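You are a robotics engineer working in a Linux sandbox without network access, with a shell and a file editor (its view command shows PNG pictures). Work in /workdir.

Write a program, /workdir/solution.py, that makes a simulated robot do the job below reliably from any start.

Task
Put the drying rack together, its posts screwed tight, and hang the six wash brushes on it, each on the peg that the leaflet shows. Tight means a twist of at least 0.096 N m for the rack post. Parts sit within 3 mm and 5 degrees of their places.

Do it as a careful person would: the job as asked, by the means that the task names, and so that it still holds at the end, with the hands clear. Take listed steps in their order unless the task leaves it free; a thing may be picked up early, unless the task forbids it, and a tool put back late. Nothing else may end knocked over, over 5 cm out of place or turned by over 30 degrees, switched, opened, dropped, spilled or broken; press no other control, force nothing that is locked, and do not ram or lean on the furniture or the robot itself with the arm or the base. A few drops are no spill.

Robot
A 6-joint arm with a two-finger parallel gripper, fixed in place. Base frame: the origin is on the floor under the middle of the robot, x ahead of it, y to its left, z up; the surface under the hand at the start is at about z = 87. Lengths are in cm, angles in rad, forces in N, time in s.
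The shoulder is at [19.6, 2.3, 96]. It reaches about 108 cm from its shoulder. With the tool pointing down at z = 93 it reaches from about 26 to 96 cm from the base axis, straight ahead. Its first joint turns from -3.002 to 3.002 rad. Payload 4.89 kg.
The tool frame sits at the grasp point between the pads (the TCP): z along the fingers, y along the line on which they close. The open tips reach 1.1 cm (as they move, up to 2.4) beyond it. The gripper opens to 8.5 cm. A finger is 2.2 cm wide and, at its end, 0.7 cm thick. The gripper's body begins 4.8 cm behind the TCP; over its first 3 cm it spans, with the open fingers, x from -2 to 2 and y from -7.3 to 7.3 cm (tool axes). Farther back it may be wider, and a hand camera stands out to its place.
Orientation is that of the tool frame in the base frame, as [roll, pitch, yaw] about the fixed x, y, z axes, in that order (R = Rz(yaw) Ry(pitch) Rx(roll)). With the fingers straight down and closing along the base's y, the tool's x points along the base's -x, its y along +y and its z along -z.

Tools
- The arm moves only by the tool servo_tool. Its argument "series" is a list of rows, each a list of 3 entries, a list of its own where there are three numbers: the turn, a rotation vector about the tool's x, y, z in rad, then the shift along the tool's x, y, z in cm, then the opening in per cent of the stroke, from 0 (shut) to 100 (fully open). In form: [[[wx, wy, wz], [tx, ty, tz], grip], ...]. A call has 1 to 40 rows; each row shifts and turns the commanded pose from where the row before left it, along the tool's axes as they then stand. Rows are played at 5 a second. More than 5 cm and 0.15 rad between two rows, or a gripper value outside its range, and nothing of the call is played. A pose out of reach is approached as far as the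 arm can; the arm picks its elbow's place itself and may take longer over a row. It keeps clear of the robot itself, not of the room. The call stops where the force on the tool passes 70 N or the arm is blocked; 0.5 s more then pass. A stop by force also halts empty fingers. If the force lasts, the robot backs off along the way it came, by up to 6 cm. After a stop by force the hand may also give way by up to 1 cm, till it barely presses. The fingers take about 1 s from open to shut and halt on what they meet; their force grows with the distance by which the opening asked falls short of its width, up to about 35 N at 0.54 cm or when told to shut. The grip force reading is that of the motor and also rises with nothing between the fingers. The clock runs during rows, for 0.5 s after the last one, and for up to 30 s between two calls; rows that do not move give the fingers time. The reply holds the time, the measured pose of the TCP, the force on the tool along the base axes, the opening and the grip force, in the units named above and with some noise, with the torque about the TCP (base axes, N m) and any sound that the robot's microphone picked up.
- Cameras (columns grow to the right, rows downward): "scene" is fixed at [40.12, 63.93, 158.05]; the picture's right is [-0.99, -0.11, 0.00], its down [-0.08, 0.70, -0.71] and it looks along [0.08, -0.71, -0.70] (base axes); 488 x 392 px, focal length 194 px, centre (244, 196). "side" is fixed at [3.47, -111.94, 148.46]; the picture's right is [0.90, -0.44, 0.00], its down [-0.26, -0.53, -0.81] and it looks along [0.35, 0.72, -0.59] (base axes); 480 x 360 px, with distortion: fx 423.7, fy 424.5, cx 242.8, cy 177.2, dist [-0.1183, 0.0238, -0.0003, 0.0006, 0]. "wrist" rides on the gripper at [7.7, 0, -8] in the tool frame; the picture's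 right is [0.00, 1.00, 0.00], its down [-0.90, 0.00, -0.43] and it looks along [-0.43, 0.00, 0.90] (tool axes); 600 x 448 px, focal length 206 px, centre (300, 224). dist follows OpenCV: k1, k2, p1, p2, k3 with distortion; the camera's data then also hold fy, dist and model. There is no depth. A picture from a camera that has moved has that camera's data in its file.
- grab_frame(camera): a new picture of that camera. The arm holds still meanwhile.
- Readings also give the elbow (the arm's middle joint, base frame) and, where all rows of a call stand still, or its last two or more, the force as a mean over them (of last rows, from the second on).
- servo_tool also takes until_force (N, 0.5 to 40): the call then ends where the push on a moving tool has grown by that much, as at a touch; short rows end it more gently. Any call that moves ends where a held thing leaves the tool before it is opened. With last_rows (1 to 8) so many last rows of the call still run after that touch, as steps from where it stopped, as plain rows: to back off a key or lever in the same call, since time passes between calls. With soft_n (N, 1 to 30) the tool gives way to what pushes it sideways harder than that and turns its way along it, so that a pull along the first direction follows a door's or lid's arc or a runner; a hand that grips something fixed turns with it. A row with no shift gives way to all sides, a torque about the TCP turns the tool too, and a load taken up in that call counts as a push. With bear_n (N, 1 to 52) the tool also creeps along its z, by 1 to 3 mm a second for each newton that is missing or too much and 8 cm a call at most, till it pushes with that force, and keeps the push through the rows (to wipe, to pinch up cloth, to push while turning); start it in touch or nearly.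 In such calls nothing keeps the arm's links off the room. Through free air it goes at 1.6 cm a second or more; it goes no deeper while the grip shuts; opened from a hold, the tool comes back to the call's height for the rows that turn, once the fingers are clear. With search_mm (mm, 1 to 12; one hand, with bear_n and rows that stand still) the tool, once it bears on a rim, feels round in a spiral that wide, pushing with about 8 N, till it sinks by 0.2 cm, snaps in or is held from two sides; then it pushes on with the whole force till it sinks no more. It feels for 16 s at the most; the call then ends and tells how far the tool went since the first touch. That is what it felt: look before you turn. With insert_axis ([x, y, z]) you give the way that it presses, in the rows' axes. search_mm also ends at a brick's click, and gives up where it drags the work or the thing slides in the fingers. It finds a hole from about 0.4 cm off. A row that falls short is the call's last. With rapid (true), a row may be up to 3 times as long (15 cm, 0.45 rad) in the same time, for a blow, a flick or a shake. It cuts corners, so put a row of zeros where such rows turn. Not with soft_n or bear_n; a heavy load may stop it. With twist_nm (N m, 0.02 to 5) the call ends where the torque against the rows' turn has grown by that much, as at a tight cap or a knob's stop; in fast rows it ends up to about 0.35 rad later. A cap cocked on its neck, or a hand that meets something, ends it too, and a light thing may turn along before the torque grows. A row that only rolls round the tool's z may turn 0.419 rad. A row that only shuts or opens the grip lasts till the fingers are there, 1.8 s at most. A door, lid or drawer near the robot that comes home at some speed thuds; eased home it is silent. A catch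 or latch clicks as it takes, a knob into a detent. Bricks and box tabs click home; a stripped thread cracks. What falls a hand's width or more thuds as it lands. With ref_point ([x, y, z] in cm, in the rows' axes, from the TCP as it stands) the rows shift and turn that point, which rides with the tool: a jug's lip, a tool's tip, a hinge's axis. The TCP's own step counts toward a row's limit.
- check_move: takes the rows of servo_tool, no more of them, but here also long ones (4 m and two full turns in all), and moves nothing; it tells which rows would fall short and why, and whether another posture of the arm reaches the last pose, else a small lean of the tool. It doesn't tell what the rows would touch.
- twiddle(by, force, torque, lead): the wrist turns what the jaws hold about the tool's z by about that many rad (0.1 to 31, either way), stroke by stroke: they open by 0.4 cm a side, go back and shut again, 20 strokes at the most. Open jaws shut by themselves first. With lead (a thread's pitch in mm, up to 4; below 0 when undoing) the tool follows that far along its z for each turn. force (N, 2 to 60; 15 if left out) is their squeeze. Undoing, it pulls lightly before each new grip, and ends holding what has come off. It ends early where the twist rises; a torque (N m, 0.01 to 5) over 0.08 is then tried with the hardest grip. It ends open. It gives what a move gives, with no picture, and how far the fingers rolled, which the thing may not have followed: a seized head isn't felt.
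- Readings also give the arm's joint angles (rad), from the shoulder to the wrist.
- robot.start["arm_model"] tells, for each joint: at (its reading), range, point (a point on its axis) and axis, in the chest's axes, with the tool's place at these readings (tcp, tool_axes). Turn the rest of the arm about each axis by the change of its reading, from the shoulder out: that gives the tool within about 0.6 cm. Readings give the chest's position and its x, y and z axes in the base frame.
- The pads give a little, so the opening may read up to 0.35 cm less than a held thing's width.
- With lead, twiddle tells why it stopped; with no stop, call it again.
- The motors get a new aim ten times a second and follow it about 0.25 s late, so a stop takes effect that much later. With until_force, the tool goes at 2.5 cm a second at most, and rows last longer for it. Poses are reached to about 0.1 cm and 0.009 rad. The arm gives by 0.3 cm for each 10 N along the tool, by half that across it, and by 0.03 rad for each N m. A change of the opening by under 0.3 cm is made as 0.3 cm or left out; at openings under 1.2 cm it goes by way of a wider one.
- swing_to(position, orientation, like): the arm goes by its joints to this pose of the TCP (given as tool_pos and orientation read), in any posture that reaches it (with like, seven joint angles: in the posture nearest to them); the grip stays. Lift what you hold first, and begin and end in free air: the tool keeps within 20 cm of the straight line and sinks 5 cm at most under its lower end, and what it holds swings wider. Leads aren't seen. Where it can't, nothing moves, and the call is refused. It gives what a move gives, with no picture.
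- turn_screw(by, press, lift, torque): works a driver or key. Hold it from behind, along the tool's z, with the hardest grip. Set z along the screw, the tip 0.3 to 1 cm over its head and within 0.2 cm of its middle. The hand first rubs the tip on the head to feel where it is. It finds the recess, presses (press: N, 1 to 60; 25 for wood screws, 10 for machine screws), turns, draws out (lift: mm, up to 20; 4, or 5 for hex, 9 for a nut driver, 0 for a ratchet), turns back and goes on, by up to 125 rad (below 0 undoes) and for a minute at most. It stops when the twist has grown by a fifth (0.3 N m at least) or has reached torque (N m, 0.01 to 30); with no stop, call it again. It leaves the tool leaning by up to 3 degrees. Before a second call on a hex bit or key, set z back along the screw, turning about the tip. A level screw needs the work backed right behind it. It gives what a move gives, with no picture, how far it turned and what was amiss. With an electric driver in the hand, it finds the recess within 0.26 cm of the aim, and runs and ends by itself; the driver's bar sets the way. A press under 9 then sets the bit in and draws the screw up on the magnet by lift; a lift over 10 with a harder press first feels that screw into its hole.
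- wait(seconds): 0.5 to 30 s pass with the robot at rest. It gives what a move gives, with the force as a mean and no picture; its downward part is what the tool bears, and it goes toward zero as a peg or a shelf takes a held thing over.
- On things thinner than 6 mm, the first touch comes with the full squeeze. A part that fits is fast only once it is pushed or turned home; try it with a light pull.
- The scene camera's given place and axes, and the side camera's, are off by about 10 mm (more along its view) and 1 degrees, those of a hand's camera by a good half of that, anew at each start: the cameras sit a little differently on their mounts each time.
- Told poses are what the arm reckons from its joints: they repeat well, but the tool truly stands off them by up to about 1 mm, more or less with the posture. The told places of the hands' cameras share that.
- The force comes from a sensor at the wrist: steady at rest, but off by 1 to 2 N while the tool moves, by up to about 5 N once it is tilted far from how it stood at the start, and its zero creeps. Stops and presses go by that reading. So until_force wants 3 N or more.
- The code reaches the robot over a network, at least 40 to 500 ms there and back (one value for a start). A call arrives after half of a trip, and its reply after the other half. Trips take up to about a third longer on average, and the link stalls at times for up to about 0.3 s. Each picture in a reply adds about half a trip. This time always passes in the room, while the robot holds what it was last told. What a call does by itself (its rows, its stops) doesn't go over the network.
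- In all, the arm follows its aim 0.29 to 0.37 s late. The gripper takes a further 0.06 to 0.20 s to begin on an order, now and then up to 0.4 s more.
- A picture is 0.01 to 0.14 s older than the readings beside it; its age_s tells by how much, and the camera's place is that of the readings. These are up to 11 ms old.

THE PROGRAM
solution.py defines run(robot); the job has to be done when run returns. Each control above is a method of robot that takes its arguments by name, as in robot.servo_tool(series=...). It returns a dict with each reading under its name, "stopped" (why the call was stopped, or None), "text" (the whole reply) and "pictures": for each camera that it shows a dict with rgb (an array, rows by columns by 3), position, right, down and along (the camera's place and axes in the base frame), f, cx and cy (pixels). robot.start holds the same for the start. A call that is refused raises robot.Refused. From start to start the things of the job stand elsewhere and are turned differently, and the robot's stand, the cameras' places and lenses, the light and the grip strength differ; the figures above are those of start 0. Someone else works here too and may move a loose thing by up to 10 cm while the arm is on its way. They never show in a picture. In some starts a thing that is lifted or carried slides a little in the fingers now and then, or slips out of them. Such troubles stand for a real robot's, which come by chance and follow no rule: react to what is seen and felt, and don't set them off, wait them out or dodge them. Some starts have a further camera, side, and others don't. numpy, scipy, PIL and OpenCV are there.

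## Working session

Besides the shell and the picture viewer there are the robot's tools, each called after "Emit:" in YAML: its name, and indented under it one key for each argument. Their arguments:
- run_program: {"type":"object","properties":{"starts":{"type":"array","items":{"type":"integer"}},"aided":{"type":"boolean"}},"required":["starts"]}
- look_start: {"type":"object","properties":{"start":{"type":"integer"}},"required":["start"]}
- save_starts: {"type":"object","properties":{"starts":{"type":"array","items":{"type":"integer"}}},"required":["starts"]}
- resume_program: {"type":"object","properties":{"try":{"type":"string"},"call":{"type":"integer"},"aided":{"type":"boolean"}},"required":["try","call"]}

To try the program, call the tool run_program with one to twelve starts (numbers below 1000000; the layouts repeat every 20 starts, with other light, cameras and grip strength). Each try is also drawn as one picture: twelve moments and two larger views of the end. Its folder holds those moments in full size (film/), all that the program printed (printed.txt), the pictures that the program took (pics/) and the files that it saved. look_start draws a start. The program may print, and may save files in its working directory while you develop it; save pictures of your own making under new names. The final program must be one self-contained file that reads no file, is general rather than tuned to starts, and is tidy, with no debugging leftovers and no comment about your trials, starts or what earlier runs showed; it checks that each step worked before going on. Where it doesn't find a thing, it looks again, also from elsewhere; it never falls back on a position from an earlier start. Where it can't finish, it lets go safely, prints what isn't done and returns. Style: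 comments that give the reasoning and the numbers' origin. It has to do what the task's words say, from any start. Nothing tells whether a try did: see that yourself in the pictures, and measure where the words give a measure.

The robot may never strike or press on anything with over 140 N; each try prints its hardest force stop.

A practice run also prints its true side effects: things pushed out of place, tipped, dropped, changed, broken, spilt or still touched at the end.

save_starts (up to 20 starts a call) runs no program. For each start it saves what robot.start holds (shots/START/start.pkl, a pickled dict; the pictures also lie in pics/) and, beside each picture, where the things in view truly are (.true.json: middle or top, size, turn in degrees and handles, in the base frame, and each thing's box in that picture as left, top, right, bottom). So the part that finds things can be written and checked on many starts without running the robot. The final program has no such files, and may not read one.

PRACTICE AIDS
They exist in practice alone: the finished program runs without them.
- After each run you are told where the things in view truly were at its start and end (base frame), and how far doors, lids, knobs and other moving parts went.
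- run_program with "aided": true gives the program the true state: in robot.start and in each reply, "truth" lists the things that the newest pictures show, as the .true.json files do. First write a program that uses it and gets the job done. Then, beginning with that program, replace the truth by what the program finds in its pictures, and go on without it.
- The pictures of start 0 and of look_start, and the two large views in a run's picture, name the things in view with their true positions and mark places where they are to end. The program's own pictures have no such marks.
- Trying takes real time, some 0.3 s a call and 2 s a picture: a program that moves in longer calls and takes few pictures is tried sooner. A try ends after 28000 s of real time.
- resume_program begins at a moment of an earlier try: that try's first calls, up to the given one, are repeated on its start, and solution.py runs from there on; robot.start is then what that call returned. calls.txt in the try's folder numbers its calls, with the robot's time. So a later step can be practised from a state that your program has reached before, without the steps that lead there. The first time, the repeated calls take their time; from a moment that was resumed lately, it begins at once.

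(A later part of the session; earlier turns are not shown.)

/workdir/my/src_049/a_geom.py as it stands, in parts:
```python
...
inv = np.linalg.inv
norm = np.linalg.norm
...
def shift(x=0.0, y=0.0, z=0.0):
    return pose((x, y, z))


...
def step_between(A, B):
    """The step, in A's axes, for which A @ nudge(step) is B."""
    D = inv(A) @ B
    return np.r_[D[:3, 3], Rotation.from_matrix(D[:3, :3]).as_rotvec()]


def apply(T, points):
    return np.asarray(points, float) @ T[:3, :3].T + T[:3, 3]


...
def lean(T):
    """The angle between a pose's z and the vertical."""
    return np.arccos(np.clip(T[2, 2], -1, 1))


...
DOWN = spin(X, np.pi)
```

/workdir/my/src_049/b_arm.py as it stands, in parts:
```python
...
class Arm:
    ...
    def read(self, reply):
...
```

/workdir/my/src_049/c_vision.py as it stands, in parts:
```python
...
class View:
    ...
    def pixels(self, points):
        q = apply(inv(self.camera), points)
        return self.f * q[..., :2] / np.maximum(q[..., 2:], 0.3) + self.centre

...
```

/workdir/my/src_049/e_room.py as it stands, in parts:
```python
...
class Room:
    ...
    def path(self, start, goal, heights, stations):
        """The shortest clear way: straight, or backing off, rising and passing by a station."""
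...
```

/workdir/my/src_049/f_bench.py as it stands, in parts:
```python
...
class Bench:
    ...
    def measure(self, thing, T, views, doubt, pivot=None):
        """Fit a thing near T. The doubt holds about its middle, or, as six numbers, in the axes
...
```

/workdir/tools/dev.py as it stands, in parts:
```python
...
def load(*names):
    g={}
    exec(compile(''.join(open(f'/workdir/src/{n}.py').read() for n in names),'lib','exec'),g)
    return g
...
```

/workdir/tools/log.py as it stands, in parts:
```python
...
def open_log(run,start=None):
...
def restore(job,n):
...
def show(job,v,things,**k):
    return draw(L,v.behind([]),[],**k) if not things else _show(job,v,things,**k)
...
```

Emit:
run_program:
  starts: [330,331,334]
  aided: true

```text
start 330: the program ran to its end; ended at 777 s after 291 calls; force stops 0; side effects: none; picture: runs/051_start330/film.png
truly, at the start (base frame, cm): drying rack base middle [78.5, -29.7, 88.6], turned -92.0 degrees; drip dish middle [65.8, -17.3, 87.8], turned -89.0 degrees; drip dish middle [66.3, -36.5, 87.8], turned 86.0 degrees; peg rail middle [58.0, -29.9, 87.8], turned -85.0 degrees; red wash brush middle [63.0, 1.4, 88.5], turned -88.0 degrees; yellow wash brush middle [62.8, 13.7, 88.5], turned -88.0 degrees; green wash brush middle [63.7, -6.8, 88.5], turned -88.0 degrees; blue wash brush middle [63.4, 9.6, 88.5], turned -88.0 degrees; white wash brush middle [64.0, -2.7, 88.5], turned -88.0 degrees; black wash brush middle [63.9, 5.5, 88.5], turned -88.0 degrees; rack post middle [80.2, 5.5, 97.6], turned -122.0 degrees; rack post middle [76.9, 0.1, 97.6], turned -122.0 degrees; dropper middle [70.0, -48.0, 87.7], turned -160.0 degrees
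truly, at the end (base frame, cm): drying rack base middle [78.4, -29.7, 88.6], turned -92.0 degrees; drip dish middle [76.9, -23.8, 89.1], turned -92.0 degrees; drip dish middle [76.5, -35.4, 89.1], turned 88.0 degrees; peg rail middle [79.3, -29.7, 106.6], turned -92.0 degrees; red wash brush middle [78.3, -20.1, 99.6], turned -91.0 degrees; yellow wash brush middle [78.3, -23.9, 99.8], turned -92.0 degrees; green wash brush middle [78.1, -27.7, 100.0], turned -92.0 degrees; blue wash brush middle [78.2, -31.6, 100.2], turned -91.0 degrees; white wash brush middle [77.9, -35.3, 100.4], turned -92.0 degrees; black wash brush middle [77.8, -39.0, 100.6], turned -92.0 degrees; rack post middle [81.2, -22.2, 98.4], turned 69.0 degrees; rack post middle [80.6, -37.3, 98.4], turned 64.0 degrees; drying rack leaflet middle [96.0, -24.3, 100.3], turned -88.0 degrees; dropper middle [70.0, -48.0, 87.7], turned -160.0 degrees; lid middle [92.0, 6.0, 103.7], turned -180.0 degrees; post holder middle [78.5, 2.8, 88.1], turned -122.0 degrees
truly, parts that move: art cupboard drawer slides from 0 (shut) to 445 (open) mm: 0 at the start, 0 to 0 on the way, 0 at the end
00.241]
      fit white brush v[82] s0.65 l0.95 n190 step [ 0.17  -0.011  0.299 -0.004 -0.038 -0.004] mid [ 77.679 -35.302 100.715]
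      fit white brush v[83] s0.63 l0.76 n267 step [ 0.19   0.078 -0.074  0.    -0.016 -0.   ] mid [ 77.924 -35.243 100.731]
      fit black brush v[82] s0.62 l0.54 n176 step [-0.231 -0.037 -0.46   0.005 -0.003 -0.015] mid [ 78.128 -39.081 100.51 ]
      fit black brush v[83] s0.55 l0.44 n244 step [ 0.041 -0.139 -0.297 -0.007 -0.012 -0.008] mid [ 78.013 -39.222 100.782]
The rack is built, and the brushes hang on it.
                                                                                                                                                                                                                                                                                                                                                                                                                                                                                                                                                                                                                                                                                                                                                                                                                                                                                                                                                                                                                                                                                                                                                                                                                                                                                                                                                                                                                                                                                                                                                                                                                                                                                                                                                                                                                                                                                                                                                                            
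#128 rail: it slipped out of the fingers
cpu 79

start 331: the program ran to its end; ended at 779 s after 285 calls; force stops 0; side effects: none; picture: runs/051_start331/film.png
truly, at the start (base frame, cm): drying rack base middle [78.8, -24.4, 88.6], turned 97.0 degrees; drip dish middle [67.7, -20.5, 87.8], turned -87.0 degrees; drip dish middle [67.6, -36.3, 87.8], turned -90.0 degrees; peg rail middle [57.9, -25.9, 87.8], turned -100.0 degrees; red wash brush middle [60.5, 0.9, 88.5], turned -84.0 degrees; yellow wash brush middle [59.5, 13.2, 88.5], turned -84.0 degrees; green wash brush middle [61.7, -7.2, 88.5], turned -84.0 degrees; blue wash brush middle [60.3, 9.1, 88.5], turned -84.0 degrees; white wash brush middle [61.7, -3.1, 88.5], turned -84.0 degrees; black wash brush middle [61.1, 5.1, 88.5], turned -84.0 degrees; rack post middle [76.3, 3.3, 97.6], turned -94.0 degrees; rack post middle [75.9, -3.1, 97.6], turned -94.0 degrees
truly, at the end (base frame, cm): drying rack base middle [78.3, -24.5, 88.6], turned -83.0 degrees; drip dish middle [76.0, -19.0, 89.1], turned -83.0 degrees; drip dish middle [77.4, -30.4, 89.1], turned -83.0 degrees; peg rail middle [79.2, -24.4, 106.6], turned -83.0 degrees; red wash brush middle [76.8, -15.1, 99.6], turned -83.0 degrees; yellow wash brush middle [77.5, -18.9, 99.8], turned -83.0 degrees; green wash brush middle [77.8, -22.6, 100.0], turned -83.0 degrees; blue wash brush middle [78.2, -26.5, 100.2], turned -83.0 degrees; white wash brush middle [78.8, -30.1, 100.4], turned -83.0 degrees; black wash brush middle [79.1, -33.9, 100.6], turned -83.0 degrees; rack post middle [79.9, -16.6, 98.4], turned 97.0 degrees; rack post middle [81.7, -31.7, 98.4], turned 102.0 degrees; drying rack leaflet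 middle [97.3, -26.5, 100.3], turned -90.0 degrees; post holder middle [76.1, 0.1, 88.1], turned -94.0 degrees; lid middle [92.0, 6.0, 103.7], turned -180.0 degrees; dropper middle [70.0, -48.0, 87.7], turned -160.0 degrees
truly, parts that move: art cupboard drawer slides from 0 (shut) to 445 (open) mm: 0 at the start, 0 to 0 on the way, 0 at the end
03 -0.001  0.005] mid [ 78.584 -26.697 100.055]
      fit white brush v[82] s0.63 l0.93 n180 step [-0.042 -0.033 -0.068 -0.    -0.021 -0.001] mid [ 78.823 -30.199 100.5  ]
      fit white brush v[83] s0.66 l0.86 n269 step [ 0.065  0.01  -0.069  0.014 -0.02  -0.007] mid [ 78.809 -30.117 100.606]
      fit black brush v[82] s0.70 l0.67 n185 step [-0.117 -0.081  0.001 -0.004 -0.022 -0.014] mid [ 79.221 -33.953 100.625]
      fit black brush v[83] s0.63 l0.53 n236 step [-0.082 -0.413 -0.243  0.009 -0.007 -0.022] mid [ 79.419 -34.217 100.659]
The rack is built, and the brushes hang on it.
                                                                                                                                                                                                                                                                                                                                                                                                                                                                                                                                                                                                                                                                                                                                                                                                                                                                                                                                                                                                                                                                                                                                                                                                                                                                                                                                                                                                                                                                                                              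                                                                                                                                                                                                                                                                                                                                                                                                                                                              

cpu 76

start 334: the program ran to its end; ended at 845 s after 277 calls; force stops 0; side effects: none; picture: runs/051_start334/film.png
truly, at the start (base frame, cm): drying rack base middle [47.5, -65.2, 88.6], turned -85.0 degrees; drip dish middle [35.8, -55.7, 87.8], turned -91.0 degrees; drip dish middle [37.2, -68.4, 87.8], turned -90.0 degrees; peg rail middle [28.0, -63.4, 87.8], turned -91.0 degrees; red wash brush middle [31.5, -35.2, 88.5], turned -100.0 degrees; yellow wash brush middle [33.9, -23.2, 88.5], turned -100.0 degrees; green wash brush middle [30.4, -43.4, 88.5], turned -100.0 degrees; blue wash brush middle [33.5, -27.3, 88.5], turned -100.0 degrees; white wash brush middle [31.5, -39.4, 88.5], turned -100.0 degrees; black wash brush middle [33.2, -31.4, 88.5], turned -100.0 degrees; rack post middle [45.0, -37.1, 97.6], turned -90.0 degrees; rack post middle [45.0, -43.5, 97.6], turned -90.0 degrees; brush rest middle [33.0, -33.4, 87.6], turned -100.0 degrees; post holder middle [45.0, -40.3, 88.1], turned -90.0 degrees
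truly, at the end (base frame, cm): drying rack base middle [46.1, -63.6, 88.6], turned -86.0 degrees; drip dish middle [44.0, -57.9, 89.1], turned -86.0 degrees; drip dish middle [44.8, -69.4, 89.1], turned -86.0 degrees; peg rail middle [47.0, -63.5, 106.6], turned -86.0 degrees; red wash brush middle [45.1, -54.1, 99.6], turned -86.0 degrees; yellow wash brush middle [45.4, -57.9, 99.8], turned -87.0 degrees; green wash brush middle [45.6, -61.6, 100.0], turned -86.0 degrees; blue wash brush middle [45.9, -65.4, 100.2], turned -86.0 degrees; white wash brush middle [46.2, -69.2, 100.4], turned -86.0 degrees; black wash brush middle [46.4, -73.0, 100.7], turned -86.0 degrees; rack post middle [48.0, -55.8, 98.4], turned 101.0 degrees; rack post middle [49.1, -71.0, 98.4], turned 103.0 degrees; drying rack leaflet middle [67.1, -61.6, 100.3], turned -90.0 degrees; post holder middle [45.0, -40.3, 88.1], turned -90.0 degrees; dropper middle [40.0, -83.0, 87.7], turned -160.0 degrees; brush rest middle [33.0, -33.4, 87.6], turned -100.0 degrees
truly, parts that move: art cupboard drawer slides from 0 (shut) to 445 (open) mm: 0 at the start, 0 to 0 on the way, 0 at the end
14]
      fit white brush v[82] s0.72 l0.94 n156 step [-0.024  0.038 -0.056 -0.006 -0.014  0.004] mid [ 46.303 -69.255 100.456]
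      fit white brush v[83] s0.68 l0.79 n267 step [ 0.066  0.13   0.143  0.011 -0.024  0.01 ] mid [ 46.157 -69.212 100.548]
      fit black brush v[82] s0.77 l0.47 n192 step [-0.136 -0.055 -0.219  0.002 -0.008 -0.025] mid [ 46.702 -72.969 100.545]
      fit black brush v[83] s0.75 l0.41 n234 step [-0.145 -0.422 -0.348  0.021 -0.009 -0.023] mid [ 46.862 -73.333 100.537]
The rack is built, and the brushes hang on it.
                                                                                                                                                                                                                                                                                                                                                                                                                                                                                                                                                                                                                                                                                                                                                                                                                                                                                                                                                                                                                                                                                                                                                                                                                                                                                                                                                                                                                                                                                                                                                                                                                                                                                                                                                                                                                                                                                                                                                                            
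#51 right dish: the dish is not where it was
cpu 79
```

```bash
cd /workdir && cat > tools/t81.py <<'E'
"""scores and steps of the looks after a lift, and errors of the hold against the truth"""
import sys,re,glob
for run in sorted(sum((glob.glob('/workdir/runs/%s*'%a) for a in sys.argv[1:]),[])):
    lines=open(run+'/printed.txt').read().split('\n'); print(run)
    for i,l in enumerate(lines):
        if re.match(r'\s+#\d+ view',l):
            fits=[]
            for m in lines[i+1:i+8]:
                if not m.startswith('      fit'): break
                fits.append(m)
            names=[re.match(r'\s+fit (.*) v\[',m).group(1) for m in fits]
            if len(fits)>=4 and len(set(names[:4]))==1:
                vals=[]
                for m in fits[:4]:
                    s=float(re.search(r' s([\d.]+)',m).group(1)); n=int(re.search(r' n(\d+)',m).group(1)); st=[float(x) for x in re.search(r'step \[(.*?)\]',m).group(1).split()]
                    vals.append((s*min(n/60,1),s*n,st))
                best=vals[0]
                for v in vals[1:]:
                    if v[0]>best[0]+.08 and v[1]>best[1]+6: best=v
                after=len(fits)==4
                if after or best is not vals[0]: print('  ',l.strip(),'LIFT' if after else '',names[0],[round(v[0],2) for v in vals],'far' if best is not vals[0] else '',[round(x,2) for x in best[2]])
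E
python3 tools/t81.py 051
```

```text
/workdir/runs/051_start330
   #38 view 14 LIFT dish [0.63, 0.67, 0.66, 0.66]  [0.02, 0.03, 0.07, 0.0, -0.0, -0.0]
   #55 view 19 LIFT dish [0.67, 0.71, 0.69, 0.63]  [-0.02, -0.07, 0.06, 0.0, -0.0, 0.0]
   #72 view 24 LIFT post [0.53, 0.72, 0.68, 0.69] far [-0.25, -0.04, 0.33, 0.0, 0.02, 0.0]
   #74 view 25  post [0.63, 0.79, 0.79, 0.79] far [0.39, 0.01, -0.41, -0.0, -0.06, -0.0]
   #98 view 29 LIFT post [0.67, 0.66, 0.65, 0.64]  [-0.01, -0.1, 0.06, 0.0, -0.0, 0.0]
   #100 view 30  post [0.58, 0.76, 0.76, 0.76] far [0.35, 0.2, -0.13, 0.02, -0.03, 0.0]
   #127 view 34 LIFT rail [0.74, 0.75, 0.75, 0.75]  [-0.01, -0.02, 0.05, -0.01, 0.0, 0.0]
   #145 view 40 LIFT rail [0.68, 0.67, 0.67, 0.67]  [-0.03, 0.03, 0.09, -0.01, 0.0, 0.0]
   #165 view 45 LIFT red brush [0.67, 0.68, 0.68, 0.68]  [-0.02, -0.03, -0.05, -0.0, 0.01, -0.0]
   #182 view 50 LIFT yellow brush [0.84, 0.84, 0.84, 0.84]  [-0.06, -0.03, 0.02, 0.0, 0.01, -0.0]
   #205 view 56 LIFT green brush [0.73, 0.73, 0.73, 0.7]  [-0.05, -0.07, -0.03, -0.0, 0.01, -0.01]
   #222 view 61 LIFT blue brush [0.8, 0.81, 0.81, 0.8]  [-0.1, 0.05, 0.13, 0.0, -0.01, 0.01]
   #247 view 67 LIFT white brush [0.71, 0.71, 0.71, 0.71]  [-0.06, -0.07, -0.01, -0.0, 0.01, -0.01]
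   #264 view 72 LIFT black brush [0.65, 0.66, 0.66, 0.66]  [-0.02, -0.03, -0.06, -0.0, 0.01, 0.0]
/workdir/runs/051_start331
   #38 view 14 LIFT base [0.88, 0.88, 0.88, 0.88]  [0.05, 0.06, 0.04, -0.0, 0.0, -0.0]
   #40 view 15 LIFT base [0.85, 0.85, 0.85, 0.85]  [0.01, 0.0, -0.0, 0.0, 0.0, -0.0]
   #42 view 16 LIFT base [0.82, 0.82, 0.82, 0.82]  [-0.02, 0.01, -0.0, -0.0, -0.0, 0.0]
   #44 view 17 LIFT base [0.8, 0.8, 0.8, 0.8]  [0.03, -0.01, -0.0, -0.0, 0.0, 0.0]
   #46 view 18 LIFT base [0.78, 0.78, 0.78, 0.78]  [0.0, -0.0, -0.0, -0.0, -0.0, 0.0]
   #48 view 19 LIFT base [0.77, 0.77, 0.77, 0.77]  [-0.01, -0.0, 0.0, -0.0, -0.0, 0.0]
   #62 view 22 LIFT dish [0.73, 0.73, 0.73, 0.65]  [0.04, -0.08, 0.05, -0.0, 0.0, -0.0]
   #80 view 27 LIFT dish [0.69, 0.72, 0.71, 0.69]  [0.01, -0.09, 0.03, 0.0, -0.0, 0.0]
   #97 view 32 LIFT post [0.68, 0.67, 0.67, 0.72]  [0.02, 0.01, 0.0, 0.0, -0.01, -0.0]
   #120 view 37 LIFT post [0.62, 0.53, 0.6, 0.6]  [0.02, -0.03, 0.02, -0.0, -0.01, -0.0]
   #122 view 38  post [0.6, 0.74, 0.59, 0.76] far [0.46, 0.05, -0.04, 0.0, -0.03, 0.0]
   #148 view 42 LIFT rail [0.71, 0.72, 0.72, 0.72]  [-0.01, 0.04, 0.05, -0.0, 0.0, 0.01]
   #169 view 47 LIFT red brush [0.72, 0.72, 0.72, 0.71]  [-0.03, -0.09, -0.02, -0.0, 0.01, -0.01]
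   #186 view 52 LIFT yellow brush [0.7, 0.71, 0.72, 0.74]  [-0.01, 0.0, 0.01, 0.0, 0.0, 0.0]
   #204 view 57 LIFT green brush [0.75, 0.75, 0.75, 0.75]  [-0.04, -0.02, -0.03, -0.0, 0.01, -0.0]
   #223 view 62 LIFT blue brush [0.71, 0.7, 0.7, 0.7]  [-0.03, 0.01, -0.04, -0.0, 0.01, -0.0]
   #240 view 67 LIFT white brush [0.68, 0.73, 0.73, 0.67]  [-0.02, -0.06, 0.02, -0.0, 0.0, -0.01]
   #257 view 72 LIFT black brush [0.74, 0.63, 0.64, 0.64]  [-0.04, -0.05, -0.03, 0.0, 0.01, 0.0]
/workdir/runs/051_start334
   #38 view 14 LIFT dish [0.69, 0.69, 0.69, 0.69]  [-0.01, 0.01, 0.0, 0.0, 0.0, 0.0]
   #67 view 24 LIFT dish [0.81, 0.8, 0.8, 0.81]  [0.04, -0.07, 0.01, 0.0, -0.01, 0.0]
   #96 view 31 LIFT post [0.74, 0.58, 0.6, 0.57]  [0.02, -0.0, 0.03, 0.01, -0.0, 0.0]
   #117 view 36 LIFT post [0.7, 0.57, 0.64, 0.6]  [-0.01, -0.04, 0.01, -0.0, -0.01, 0.0]
   #139 view 41 LIFT rail [0.77, 0.78, 0.78, 0.78]  [0.03, 0.01, 0.05, -0.01, 0.0, 0.0]
   #158 view 46 LIFT red brush [0.77, 0.79, 0.77, 0.77]  [-0.03, 0.07, 0.09, 0.0, -0.01, 0.01]
   #175 view 51 LIFT yellow brush [0.75, 0.76, 0.77, 0.65]  [-0.09, 0.09, 0.12, 0.0, -0.01, 0.01]
   #192 view 56 LIFT green brush [0.79, 0.79, 0.79, 0.79]  [-0.03, 0.01, 0.01, 0.0, 0.0, 0.0]
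   #209 view 61 LIFT blue brush [0.84, 0.85, 0.83, 0.84]  [-0.02, 0.01, 0.09, 0.0, -0.01, 0.0]
   #233 view 67 LIFT white brush [0.77, 0.77, 0.77, 0.76]  [-0.02, 0.02, -0.01, 0.0, 0.0, 0.01]
   #250 view 72 LIFT black brush [0.82, 0.83, 0.83, 0.83]  [-0.05, -0.04, 0.08, -0.0, -0.01, -0.0]
```

```bash
cd /workdir/tools && cat > t82.py <<'E'
from log import *
for r in sys.argv[1:]:
  for run in sorted(glob.glob('/workdir/runs/%s*'%r)):
    if not os.path.exists(run+'/log.pkl'): continue
    G=pickle.load(open(run+'/log.pkl','rb')); print(run)
    for n,g in enumerate(G):
        if g['held'] in (1,2) and g['truth']:
            T=g['hand']@inv(g['hold']); mid=apply(T,(0,0,9.4))
            ts=[t for t in g['truth'] if t['name']=='rack post']
            t=min(ts,key=lambda t:norm(np.array(t['centre'])-mid))
            print('  v%d #%d'%(n,g['call']),'hand lean %.1f'%np.degrees(lean(g['hand']@DOWN)),'believed lean %.1f'%np.degrees(lean(T)),'true tilt',t.get('tilt'),'true-believed in tool',(g['hand'][:3,:3].T@(np.array(t['centre'])-mid)).round(2),'true in tool',apply(inv(g['hand']),t['centre']).round(2))
E
python3 t82.py 051; grep -n "offset\|until_force" ../runs/051_start330/printed.txt | sed -n 10,40p | cut -c1-200
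```

```text
136:      offset [-0.008  0.051  1.632]
137:      offset [-0.008  0.051  1.632]
138:    #61 servo t133 12 {'until_force': 9.0} [76.56, -35.4, 91.49] F [-0.3, -0.2, 1.0] w 4.0 stopped in row 12: the force on the tool changed by as much as was ask 
139:      offset [ 0.036 -0.034  0.092]
154:    #69 servo t150 14 {'until_force': 6.0} [77.2, -0.01, 103.22] F [-0.4, -0.1, 0.0] w 3.59  
181:      offset [-0.091  0.075  2.099]
183:      offset [-0.004  0.048  2.24 ]
184:      offset [-0.004  0.048  2.24 ]
185:    #79 servo t167 15 {'until_force': 9.0} [79.91, -37.4, 105.24] F [-0.4, -0.3, 1.3] w 1.95 stopped in row 10: the force on the tool changed by as much as was ask 
186:      offset [-0.012 -0.042  1.12 ]
188:    #81 servo t172 9 {'until_force': 9.0} [79.94, -37.44, 105.24] F [0.2, 0.0, 1.2] w 1.95 stopped in row 5: the force on the tool changed by as much as was aske 
189:      offset [ 0.235 -0.072  1.117]
191:    #83 servo t178 9 {'until_force': 9.0} [80.2, -37.39, 104.46] F [3.4, 0.1, 0.6] w 1.95 stopped in row 8: the force on the tool changed by as much as was aske 
192:      offset [0.044 0.142 0.335]
210:    #95 servo t308 14 {'until_force': 6.0} [80.37, 5.51, 103.22] F [0.1, 0.4, 0.2] w 3.64  
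237:      offset [-0.001  0.098  2.218]
239:      offset [0.016 0.002 2.178]
240:      offset [0.016 0.002 2.178]
241:    #105 servo t327 15 {'until_force': 9.0} [80.9, -22.42, 105.23] F [0.5, 0.0, 0.6] w 2.0 stopped in row 10: the force on the tool changed by as much as was ask 
242:      offset [ 0.032 -0.074  1.119]
244:    #107 servo t332 9 {'until_force': 9.0} [80.96, -22.37, 105.21] F [0.5, 0.2, -0.4] w 2.0 stopped in row 5: the force on the tool changed by as much as was aske 
245:      offset [ 0.053 -0.147  1.096]
247:    #109 servo t337 9 {'until_force': 9.0} [81.0, -22.37, 105.22] F [0.4, -0.2, 1.0] w 1.95 stopped in row 5: the force on the tool changed by as much as was aske 
248:      offset [0.002 0.038 1.109]
250:    #111 servo t343 9 {'until_force': 9.0} [80.97, -22.27, 104.43] F [-0.5, 2.9, 0.6] w 1.95 stopped in row 8: the force on the tool changed by as much as was aske 
251:      offset [-0.111 -0.213  0.316]
270:    #124 servo t469 10 {'until_force': 6.0} [59.53, -29.76, 89.8] F [0.0, 0.0, 0.7] w 4.03  
312:    #142 servo t511 9 {'until_force': 6.0} [65.4, -29.48, 89.76] F [0.2, -0.1, 0.6] w 4.0  
340:      offset [ 0.112 -0.034  2.85 ]
342:      offset [-0.011  0.062  2.83 ]
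343:      offset [-0.011  0.062  2.83 ]Traceback (most recent call last):
  File "/workdir/tools/t82.py", line 4, in <module>
    if not os.path.exists(run+'/log.pkl'): continue
           ^^
NameError: name 'os' is not defined. Did you forget to import 'os'?
```

```bash
cd /workdir/tools && sed -i '1a import os' t82.py && python3 t82.py 051; sed -n 150,186p ../runs/051_start330/printed.txt | cut -c1-200
```

```text
/workdir/runs/051_start330
  v24 #72 hand lean 0.4 believed lean 0.2 true tilt 0 true-believed in tool [-0.31  0.06  0.06] true in tool [-0.32  0.05  5.62]
  v25 #74 hand lean 0.7 believed lean 0.3 true tilt 1 true-believed in tool [-0.3  -0.07  0.4 ] true in tool [-0.39 -0.01  5.64]
  v26 #76 hand lean 2.6 believed lean 0.3 true tilt 2 true-believed in tool [-0.1  -0.03 -0.01] true in tool [-0.39  0.01  5.65]
  v29 #98 hand lean 0.3 believed lean 0.2 true tilt 0 true-believed in tool [-0.07  0.    0.07] true in tool [-0.13 -0.05  5.63]
  v30 #100 hand lean 0.1 believed lean 0.2 true tilt 0 true-believed in tool [ 0.01 -0.05  0.11] true in tool [-0.12 -0.02  5.61]
  v31 #102 hand lean 2.3 believed lean 0.4 true tilt 2 true-believed in tool [-0.06 -0.06 -0.02] true in tool [-0.13 -0.03  5.62]
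/workdir/runs/051_start331
  v32 #97 hand lean 0.1 believed lean 0.1 true tilt 0 true-believed in tool [ 0.08 -0.05  0.12] true in tool [ 0.11 -0.01  5.62]
  v33 #99 hand lean 0.6 believed lean 0.1 true tilt 1 true-believed in tool [ 0.07 -0.05  0.1 ] true in tool [ 0.07 -0.02  5.6 ]
  v34 #101 hand lean 0.8 believed lean 0.2 true tilt 1 true-believed in tool [ 0.09 -0.03  0.12] true in tool [0.13 0.01 5.6 ]
  v37 #120 hand lean 0.1 believed lean 0.0 true tilt 0 true-believed in tool [-0.04 -0.09  0.02] true in tool [-0.12 -0.05  5.66]
  v38 #122 hand lean 0.5 believed lean 0.2 true tilt 0 true-believed in tool [ 0.08 -0.06  0.07] true in tool [-0.06 -0.01  5.69]
  v39 #124 hand lean 2.2 believed lean 0.1 true tilt 2 true-believed in tool [-0.13  0.04  0.07] true in tool [-0.09  0.06  5.74]
/workdir/runs/051_start334
  v31 #96 hand lean 0.3 believed lean 0.1 true tilt 0 true-believed in tool [ 0.06  0.02 -0.04] true in tool [ 0.01 -0.04  5.55]
  v32 #98 hand lean 0.2 believed lean 0.4 true tilt 0 true-believed in tool [0.13 0.   0.07] true in tool [ 0.04 -0.    5.64]
  v33 #100 hand lean 0.6 believed lean 0.2 true tilt 1 true-believed in tool [ 0.07 -0.01  0.04] true in tool [ 0.   -0.01  5.61]
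  v36 #117 hand lean 0.3 believed lean 0.1 true tilt 0 true-believed in tool [ 0.01  0.01 -0.02] true in tool [-0.1  -0.02  5.51]
  v37 #119 hand lean 0.2 believed lean 0.1 true tilt 0 true-believed in tool [ 0.08 -0.02 -0.01] true in tool [-0.09 -0.01  5.51]
  v38 #121 hand lean 0.2 believed lean 0.2 true tilt 0 true-believed in tool [0.13 0.04 0.1 ] true in tool [-0.02  0.03  5.63]
    #66 servo t144 27  [76.83, 0.02, 110.6] F [0.0, 0.2, -0.1] w 3.59  
    #67 view 23
      fit post v[23] s0.56 l0.64 n263 step [ 0.414 -0.15  -0.     0.    -0.    -0.001] mid [77.172  0.021 97.67 ]
    #68 servo t146 3  [77.21, -0.01, 109.5] F [-0.6, -0.5, 0.4] w 3.59  
    #69 servo t150 14 {'until_force': 6.0} [77.2, -0.01, 103.22] F [-0.4, -0.1, 0.0] w 3.59  
    #70 servo t151 2  [77.2, -0.01, 103.23] F [-0.1, -0.1, 0.4] w 1.95  
    #71 servo t154 8  [77.23, 0.01, 107.72] F [0.2, 0.1, -1.5] w 1.95  
    #72 view 24
      fit post v[24] s0.53 l0.65 n197 step [-0.001 -0.052 -0.     0.001 -0.003  0.   ] mid [ 77.182  -0.007 102.16 ]
      fit post v[24] s0.72 l0.66 n186 step [-0.251 -0.045  0.327  0.003  0.019  0.001] mid [ 77.137  -0.013 102.486]
      fit post v[24] s0.68 l0.63 n180 step [-0.201 -0.048  0.454  0.002  0.012  0.001] mid [ 77.12   -0.012 102.613]
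      fit post v[24] s0.69 l0.63 n180 step [-0.217 -0.046  0.385  0.002  0.009  0.001] mid [ 77.073  -0.009 102.544]
    #73 servo t160 27  [79.08, -37.39, 107.24] F [-0.4, 0.6, -0.6] w 1.95  
    #74 view 25
      fit post v[25] s0.63 l0.87 n185 step [ 0.142  0.016  0.012  0.    -0.02  -0.   ] mid [ 79.15  -37.338 102.016]
      fit post v[25] s0.79 l0.88 n193 step [ 0.387  0.015 -0.415 -0.    -0.061 -0.001] mid [ 79.295 -37.348 101.574]
      fit post v[25] s0.79 l0.88 n193 step [ 0.387  0.015 -0.42  -0.001 -0.062 -0.001] mid [ 79.299 -37.349 101.569]
      fit post v[25] s0.79 l0.88 n193 step [ 0.387  0.016 -0.418 -0.    -0.062 -0.001] mid [ 79.298 -37.348 101.57 ]
      fit base v[25] s0.79 l0.67 n174 step [-0.058 -0.045  0.    -0.     0.    -0.001] mid [ 78.418 -29.604  88.67 ]
      fit base v[25] s0.75 l0.67 n180 step [-0.059 -0.046  0.    -0.     0.    -0.001] mid [ 78.416 -29.602  88.67 ]
      fit base v[25] s0.75 l0.67 n180 step [-0.059 -0.046  0.    -0.     0.    -0.001] mid [ 78.416 -29.602  88.67 ]
    #75 servo t162 2  [80.06, -37.31, 106.23] F [-0.3, 0.3, -1.2] w 1.95  
    #76 view 26
      fit post v[26] s0.63 l0.81 n193 step [-0.114  0.011 -0.005  0.001  0.006  0.   ] mid [ 80.656 -37.272 100.58 ]
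      fit post v[26] s0.65 l0.81 n197 step [-0.51   0.03  -0.065  0.002  0.041 -0.   ] mid [ 80.725 -37.277 100.512]
      fit post v[26] s0.70 l0.80 n187 step [-0.408  0.028  0.188  0.002  0.035 -0.   ] mid [ 80.678 -37.277 100.768]
      fit post v[26] s0.71 l0.80 n190 step [-0.429  0.026  0.105  0.002  0.031  0.   ] mid [ 80.738 -37.279 100.685]
      fit base v[26] s0.89 l0.68 n147 step [ 0.038  0.022 -0.    -0.    -0.     0.002] mid [ 78.438 -29.642  88.67 ]
      fit base v[26] s0.89 l0.68 n148 step [ 0.038  0.022 -0.    -0.    -0.     0.002] mid [ 78.439 -29.643  88.67 ]
      fit base v[26] s0.89 l0.68 n148 step [ 0.038  0.022 -0.    -0.    -0.     0.002] mid [ 78.439 -29.643  88.67 ]
    #77 servo t163 2  [80.06, -37.31, 106.22] F [-0.4, 0.5, -0.9] w 1.95  
      offset [-0.091  0.075  2.099]
    #78 servo t165 2  [80.0, -37.41, 106.36] F [-0.7, 0.5, -0.5] w 1.95  
      offset [-0.004  0.048  2.24 ]
      offset [-0.004  0.048  2.24 ]
    #79 servo t167 15 {'until_force': 9.0} [79.91, -37.4, 105.24] F [-0.4, -0.3, 1.3] w 1.95 stopped in row 10: the force on the tool changed by as much as was ask 
      offset [-0.012 -0.042  1.12 ]
```

```bash
cd /workdir/tools && ls ../runs | tr '\n' ' ' | cut -c1-3000; echo; python3 t82.py 01 02 03 04 2>&1 | awk '/runs/{r=$0; next} {print substr(r,15), $0}' | sed 's/believed lean/bl/; s/true-believed in tool/d/; s/true in tool/t/' > ../my/t82.txt; wc -l ../my/t82.txt; cut -c1-130 ../my/t82.txt | head -120
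```

```text
002_start1 003_start0 004_start0 005_start0 006_start0 007_start0 008_start0 009_start0 010_start0 011_start1 011_start10 011_start11 011_start12 011_start13 011_start2 011_start3 011_start5 011_start6 011_start9 012_start13 013_start18 014_start23 014_start25 014_start30 014_start35 014_start36 014_start37 015_start0 016_start0 017_start0 017_start16 017_start5 018_start14 018_start16 018_start17 018_start19 018_start4 018_start7 019_start0 019_start20 019_start24 019_start25 019_start4 019_start5 023_start16 023_start24 023_start25 023_start5 024_start300 024_start301 024_start302 024_start303 024_start304 024_start305 024_start306 024_start307 025_start301 026_start300 027_start300 028_start300 029_start300 030_start302 031_start302 032_start304 033_start304 034_start304 035_start304 036_start304 037_start304 038_start306 039_start308 039_start309 039_start310 039_start311 039_start312 039_start313 040_start314 040_start315 040_start316 040_start317 040_start318 040_start319 041_start321 041_start325 041_start329 041_start332 041_start336 041_start337 042_start320 042_start322 042_start323 042_start324 042_start326 042_start327 042_start328 043_start322 044_start322 045_start314 046_start314 047_start314 048_start318 049_start330 049_start331 049_start333 049_start334 049_start335 049_start338 050_start330 051_start330 051_start331 051_start334 

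46 ../my/t82.txt
015_start0   v15 #43 hand lean 0.2 bl 0.1 true tilt 0 d [19.77  3.97  1.59] t [19.78  3.92 -4.68]
016_start0   v33 #87 hand lean 0.3 bl 0.3 true tilt 0 d [-0.08 -0.01  0.01] t [ 0.01 -0.03  5.62]
016_start0   v36 #105 hand lean 0.2 bl 0.3 true tilt 0 d [ 0.06  0.06 -0.01] t [-0.03  0.04  5.66]
017_start0   v20 #62 hand lean 0.3 bl 0.2 true tilt 0 d [ 0.09  0.03 -0.03] t [ 0.02 -0.05  5.56]
017_start0   v23 #81 hand lean 0.3 bl 0.2 true tilt 0 d [ 0.1  -0.05 -0.  ] t [ 0.06 -0.02  5.68]
017_start16   v44 #142 hand lean 0.3 bl 0.1 true tilt 0 d [ 0.02 -0.01 -0.2 ] t [ 0.01 -0.01  5.48]
017_start16   v50 #168 hand lean 0.3 bl 0.4 true tilt 0 d [-0.04 -0.06 -0.26] t [-0.04 -0.03  5.43]
017_start5   v54 #173 hand lean 0.1 bl 0.3 true tilt 0 d [ 0.05 -0.01 -0.07] t [-0.01 -0.06  5.57]
017_start5   v57 #192 hand lean 0.2 bl 0.0 true tilt 0 d [-0.01 -0.01 -0.08] t [-0.08 -0.03  5.59]
018_start14   v22 #79 hand lean 0.1 bl 0.1 true tilt 0 d [-0.02 -0.01  0.14] t [-0.01 -0.01  5.77]
018_start14   v25 #98 hand lean 0.4 bl 0.2 true tilt 0 d [-0.02  0.03  0.09] t [-0.09 -0.02  5.68]
018_start16   v28 #100 hand lean 0.4 bl 0.5 true tilt 0 d [ 0.07 -0.08 -0.01] t [ 0.14 -0.03  5.68]
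018_start16   v31 #120 hand lean 0.5 bl 0.3 true tilt 0 d [-0.09 -0.03  0.02] t [-0.19 -0.1   5.67]
018_start17   v23 #82 hand lean 0.3 bl 0.4 true tilt 0 d [-0.03  0.03  0.14] t [ 0.02 -0.07  5.81]
018_start17   v24 #84 hand lean 0.3 bl 0.5 true tilt 0 d [-0.06 -0.07  0.16] t [ 0.01 -0.07  5.8 ]
018_start17   v27 #104 hand lean 0.2 bl 0.1 true tilt 0 d [ 0.01 -0.    0.08] t [ 0.04 -0.01  5.73]
018_start19   v22 #82 hand lean 0.3 bl 0.4 true tilt 0 d [-0.02 -0.01  0.09] t [-0.09 -0.02  5.77]
018_start19   v25 #104 hand lean 0.2 bl 0.1 true tilt 0 d [ 0.   -0.03  0.14] t [-0.03 -0.05  5.76]
018_start4   v28 #95 hand lean 0.6 bl 0.4 true tilt 0 d [ 0.11 -0.02  0.13] t [0.06 0.02 5.78]
018_start4   v31 #114 hand lean 0.1 bl 0.2 true tilt 0 d [0.15 0.05 0.08] t [ 0.1  -0.    5.66]
018_start7   v23 #83 hand lean 0.3 bl 0.4 true tilt 0 d [ 0.06  0.09 -0.05] t [0.01 0.05 5.62]
018_start7   v26 #102 hand lean 0.2 bl 0.2 true tilt 0 d [ 0.1   0.07 -0.02] t [0.07 0.08 5.62]
019_start0   v31 #87 hand lean 55.2 bl 0.2 true tilt 0 d [-0.09 -0.05  0.11] t [-0.29 -0.01  2.12]
019_start0   v39 #121 hand lean 0.3 bl 0.3 true tilt 0 d [ 0.18 -0.01  0.04] t [ 0.13 -0.04  5.58]
019_start0   v40 #123 hand lean 0.5 bl 0.2 true tilt 0 d [ 0.07 -0.04  0.05] t [ 0.1  -0.05  5.56]
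019_start20   v14 #39 hand lean 0.1 bl 0.2 true tilt 0 d [ 0.04 -0.03  0.05] t [ 0.09 -0.03  5.58]
019_start20   v17 #58 hand lean 0.2 bl 0.1 true tilt 0 d [0.04 0.04 0.07] t [-0.02  0.02  5.65]
019_start24   v20 #51 hand lean 0.3 bl 0.3 true tilt 0 d [ 0.09 -0.07  0.04] t [ 0.14 -0.07  5.59]
019_start24   v21 #53 hand lean 1.3 bl 0.1 true tilt 1 d [-0.05 -0.   -0.02] t [ 0.1  -0.03  5.56]
019_start24   v22 #62 hand lean 1.1 bl 0.3 true tilt 1 d [-0.04  0.06 -0.02] t [0.11 0.03 5.57]
019_start24   v23 #72 hand lean 1.4 bl 0.3 true tilt 1 d [-0.08  0.01 -0.05] t [ 0.08 -0.    5.52]
019_start24   v26 #90 hand lean 0.3 bl 0.3 true tilt 0 d [ 0.18 -0.05 -0.07] t [ 0.22 -0.05  5.46]
019_start24   v27 #92 hand lean 1.0 bl 0.2 true tilt 1 d [-0.09 -0.   -0.06] t [ 0.17 -0.05  5.42]
019_start4   v14 #39 hand lean 0.2 bl 0.1 true tilt 0 d [0.08 0.03 0.06] t [ 0.06 -0.    5.63]
019_start4   v17 #61 hand lean 0.2 bl 0.1 true tilt 0 d [ 0.15 -0.06  0.11] t [ 0.16 -0.01  5.67]
023_start16   v37 #115 hand lean 0.2 bl 0.2 true tilt 0 d [ 0.02  0.02 -0.07] t [0.01 0.01 5.4 ]
023_start16   v40 #133 hand lean 0.4 bl 0.2 true tilt 0 d [0.08 0.04 0.05] t [0.07 0.02 5.59]
023_start24   v22 #70 hand lean 0.3 bl 0.3 true tilt 0 d [ 0.09 -0.03 -0.03] t [ 0.12 -0.08  5.52]
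023_start24   v23 #72 hand lean 0.6 bl 0.5 true tilt 0 d [ 0.05 -0.02 -0.05] t [ 0.13 -0.02  5.47]
023_start24   v26 #91 hand lean 0.2 bl 0.3 true tilt 0 d [ 0.07 -0.04 -0.06] t [-0.07 -0.04  5.51]
023_start24   v27 #93 hand lean 0.6 bl 0.3 true tilt 1 d [ 0.11 -0.01 -0.07] t [-0.01 -0.05  5.47]
023_start25   v30 #95 hand lean 0.1 bl 0.3 true tilt 0 d [0.15 0.11 0.02] t [0.19 0.05 5.49]
023_start25   v31 #97 hand lean 1.1 bl 0.4 true tilt 1 d [ 0.06 -0.    0.01] t [ 0.15 -0.03  5.47]
023_start25   v34 #117 hand lean 0.2 bl 0.1 true tilt 0 d [ 0.08 -0.    0.12] t [ 0.08 -0.04  5.69]
023_start5   v30 #95 hand lean 0.5 bl 0.3 true tilt 0 d [-0.02  0.05 -0.05] t [0.02 0.02 5.52]
023_start5   v33 #115 hand lean 0.2 bl 0.3 true tilt 0 d [ 0.05  0.01 -0.04] t [-0.01  0.02  5.44]
```

```bash
cd /workdir/tools && cat > t83.py <<'E'
from log import *
ims=[]
for run,n,x,z in (('051_start330',25,-0.36,5.64),('051_start330',30,-0.12,5.62),('051_start331',38,-0.08,5.68)):
    job=open_log(run); v=restore(job,n); th=job.held
    T0=v.hand@shift(x,0,z+9.4)@DOWN
    T0[:3,:3]=(v.hand@inv(job.hold))[:3,:3] if 0 else T0[:3,:3]
    hold=inv(T0)@v.hand
    f=job.measure(th,T0,[v],(0.5,0.1,0.5,0.015,0.1,0.02),hold@shift(z=1.5))
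    r=job.measure(th,T0,[v],(0.1,0.06,0.05,0.004,0.004,0.01),hold@shift(z=1.5))
    print(run,n,r.score,step_between(T0,r.T).round(2),f.score,step_between(T0,f.T).round(2))
    raw=show(job,v,[(th,shift(500,0,0)@T0),],k=4,crop=False) if 0 else None
    c=v.pixels(apply(T0,(0,0,0))).astype(int)
    for T in (None,r.T,f.T):
        im=_im=show(job,v,[(th,T if T is not None else shift(0,0,500))],k=5,crop=False)
        ims.append(im[(c[1]-20)*5:(c[1]+200)*5,(c[0]-30)*5:(c[0]+30)*5])
h=min(i.shape[0] for i in ims)
cv2.imwrite('/workdir/my/p1.png',cv2.resize(np.hstack([i[:h] for i in ims]),None,fx=.7,fy=.7,interpolation=cv2.INTER_AREA))
cv2.imwrite('/workdir/my/p2.png',cv2.resize(np.hstack([i[:260,60:240] for i in ims]),None,fx=1.1,fy=1.1))
E
python3 t83.py
```

```text
051_start330 25 0.5556805739805692 [ 0.11 -0.04 -0.03  0.   -0.    0.  ] 0.7869933655203611 [ 0.49 -0.05 -0.02 -0.   -0.04  0.  ]
051_start330 30 0.49111362641428247 [ 0.05  0.    0.    0.   -0.   -0.  ] 0.7604493074378378 [ 0.38 -0.02 -0.01  0.   -0.03  0.  ]
051_start331 38 0.49517731253790026 [ 0.12 -0.05 -0.   -0.   -0.   -0.  ] 0.7618594980904796 [ 0.48 -0.03  0.04 -0.   -0.04  0.  ]
```

View /workdir/my/p1.png

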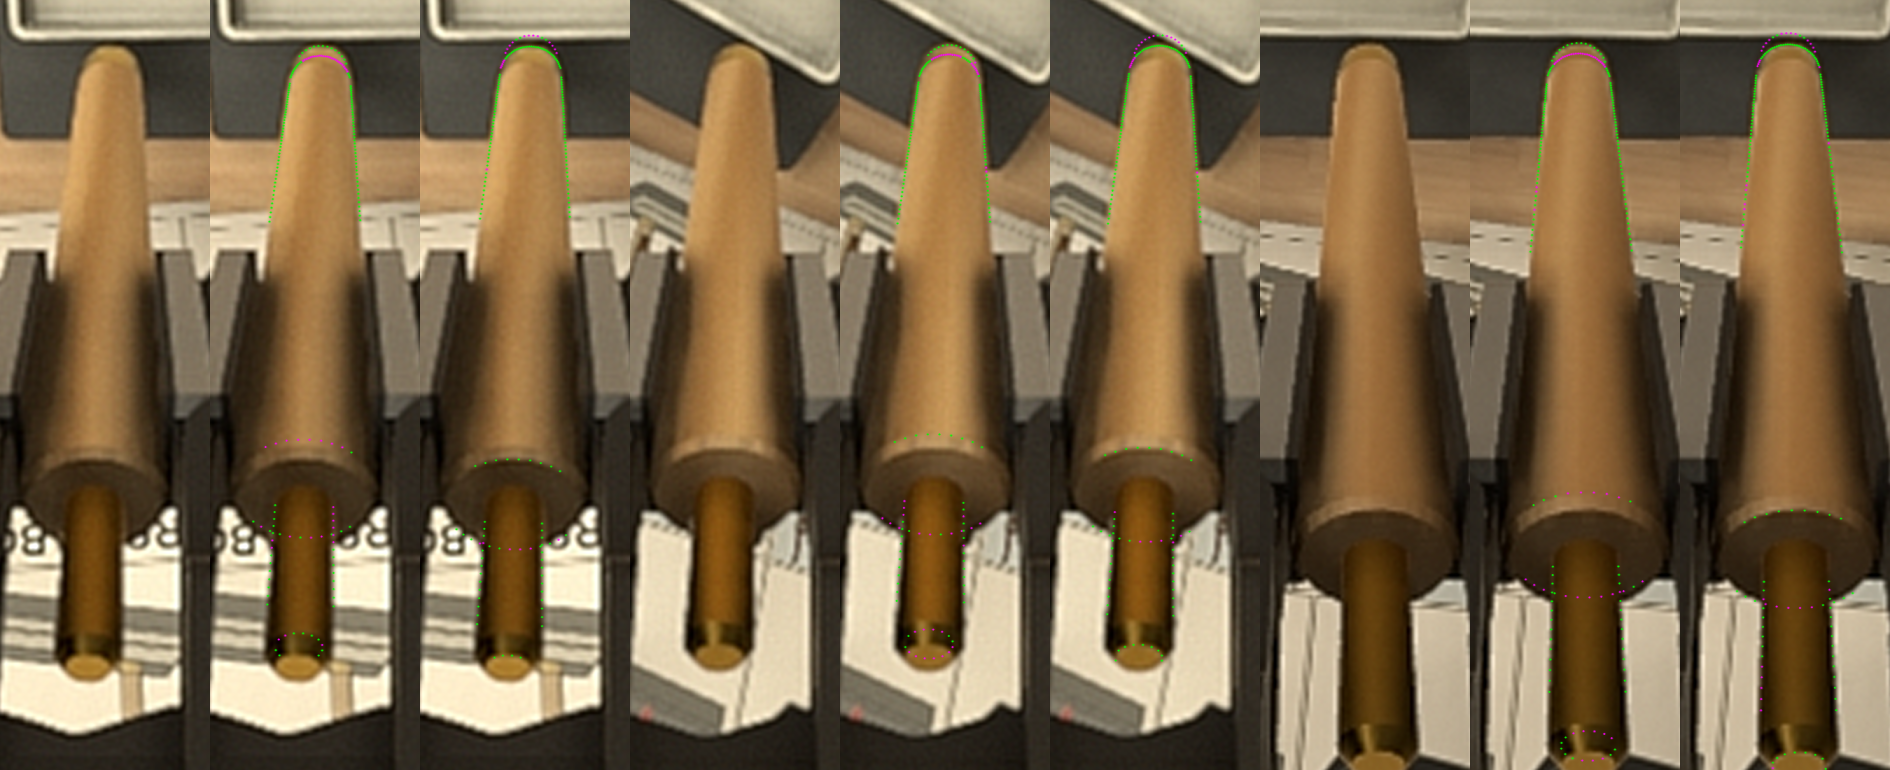

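View /workdir/my/p2.png

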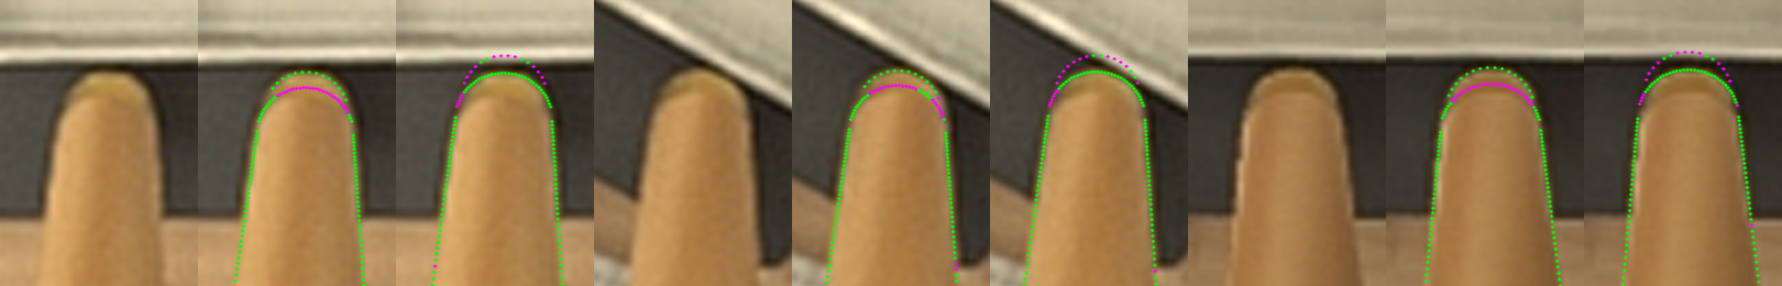

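```bash
cd /workdir/tools && cat > t84.py <<'E'
import os
from log import *
# first view of each carry of a post that is held from above
D=[]
for run in sorted(glob.glob('/workdir/runs/0*')):
    name=run.split('/')[-1]
    if not os.path.exists(run+'/log.pkl') or int(name[:3])<18 or int(name[:3]) in range(25,39): continue
    G=pickle.load(open(run+'/log.pkl','rb'))
    first=None
    for n,g in enumerate(G):
        if g['held'] in (1,2) and lean(g['hold']@DOWN)<.15:
            if first is None: first=g['hold']
            T=g['hand']@inv(g['hold']); t=None
            if g['truth']:
                ts=[t for t in g['truth'] if t['name']=='rack post']; t=min(ts,key=lambda t:norm(np.array(t['centre'])-apply(T,(0,0,9.4))))
            D.append((name,n,first,t))
        else: first=None
pickle.dump(D,open('/workdir/my/posts.pkl','wb')); print(len(D))
ims=[];job=None;last=None
for name,n,first,t in D:
    if name!=last: job=open_log(name); last=name
    v=restore(job,n); T=v.hand@inv(first); c=v.pixels(apply(T,(0,0,0))).astype(int)
    raw=cv2.imdecode(job.G[n]['jpg'],1)[:,:,::-1]
    im=cv2.resize(raw[c[1]-18:c[1]+12,c[0]-14:c[0]+14],None,fx=4,fy=4,interpolation=cv2.INTER_CUBIC).copy()
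    cv2.putText(im,'%s %d'%(name[9:],n),(2,10),0,.35,(0,255,255),1); ims.append(im)
W=15
while len(ims)%W: ims.append(np.zeros_like(ims[0]))
cv2.imwrite('/workdir/my/p3.png',np.vstack([np.hstack(ims[i:i+W]) for i in range(0,len(ims),W)]))
E
python3 t84.py
```

```text
101
```

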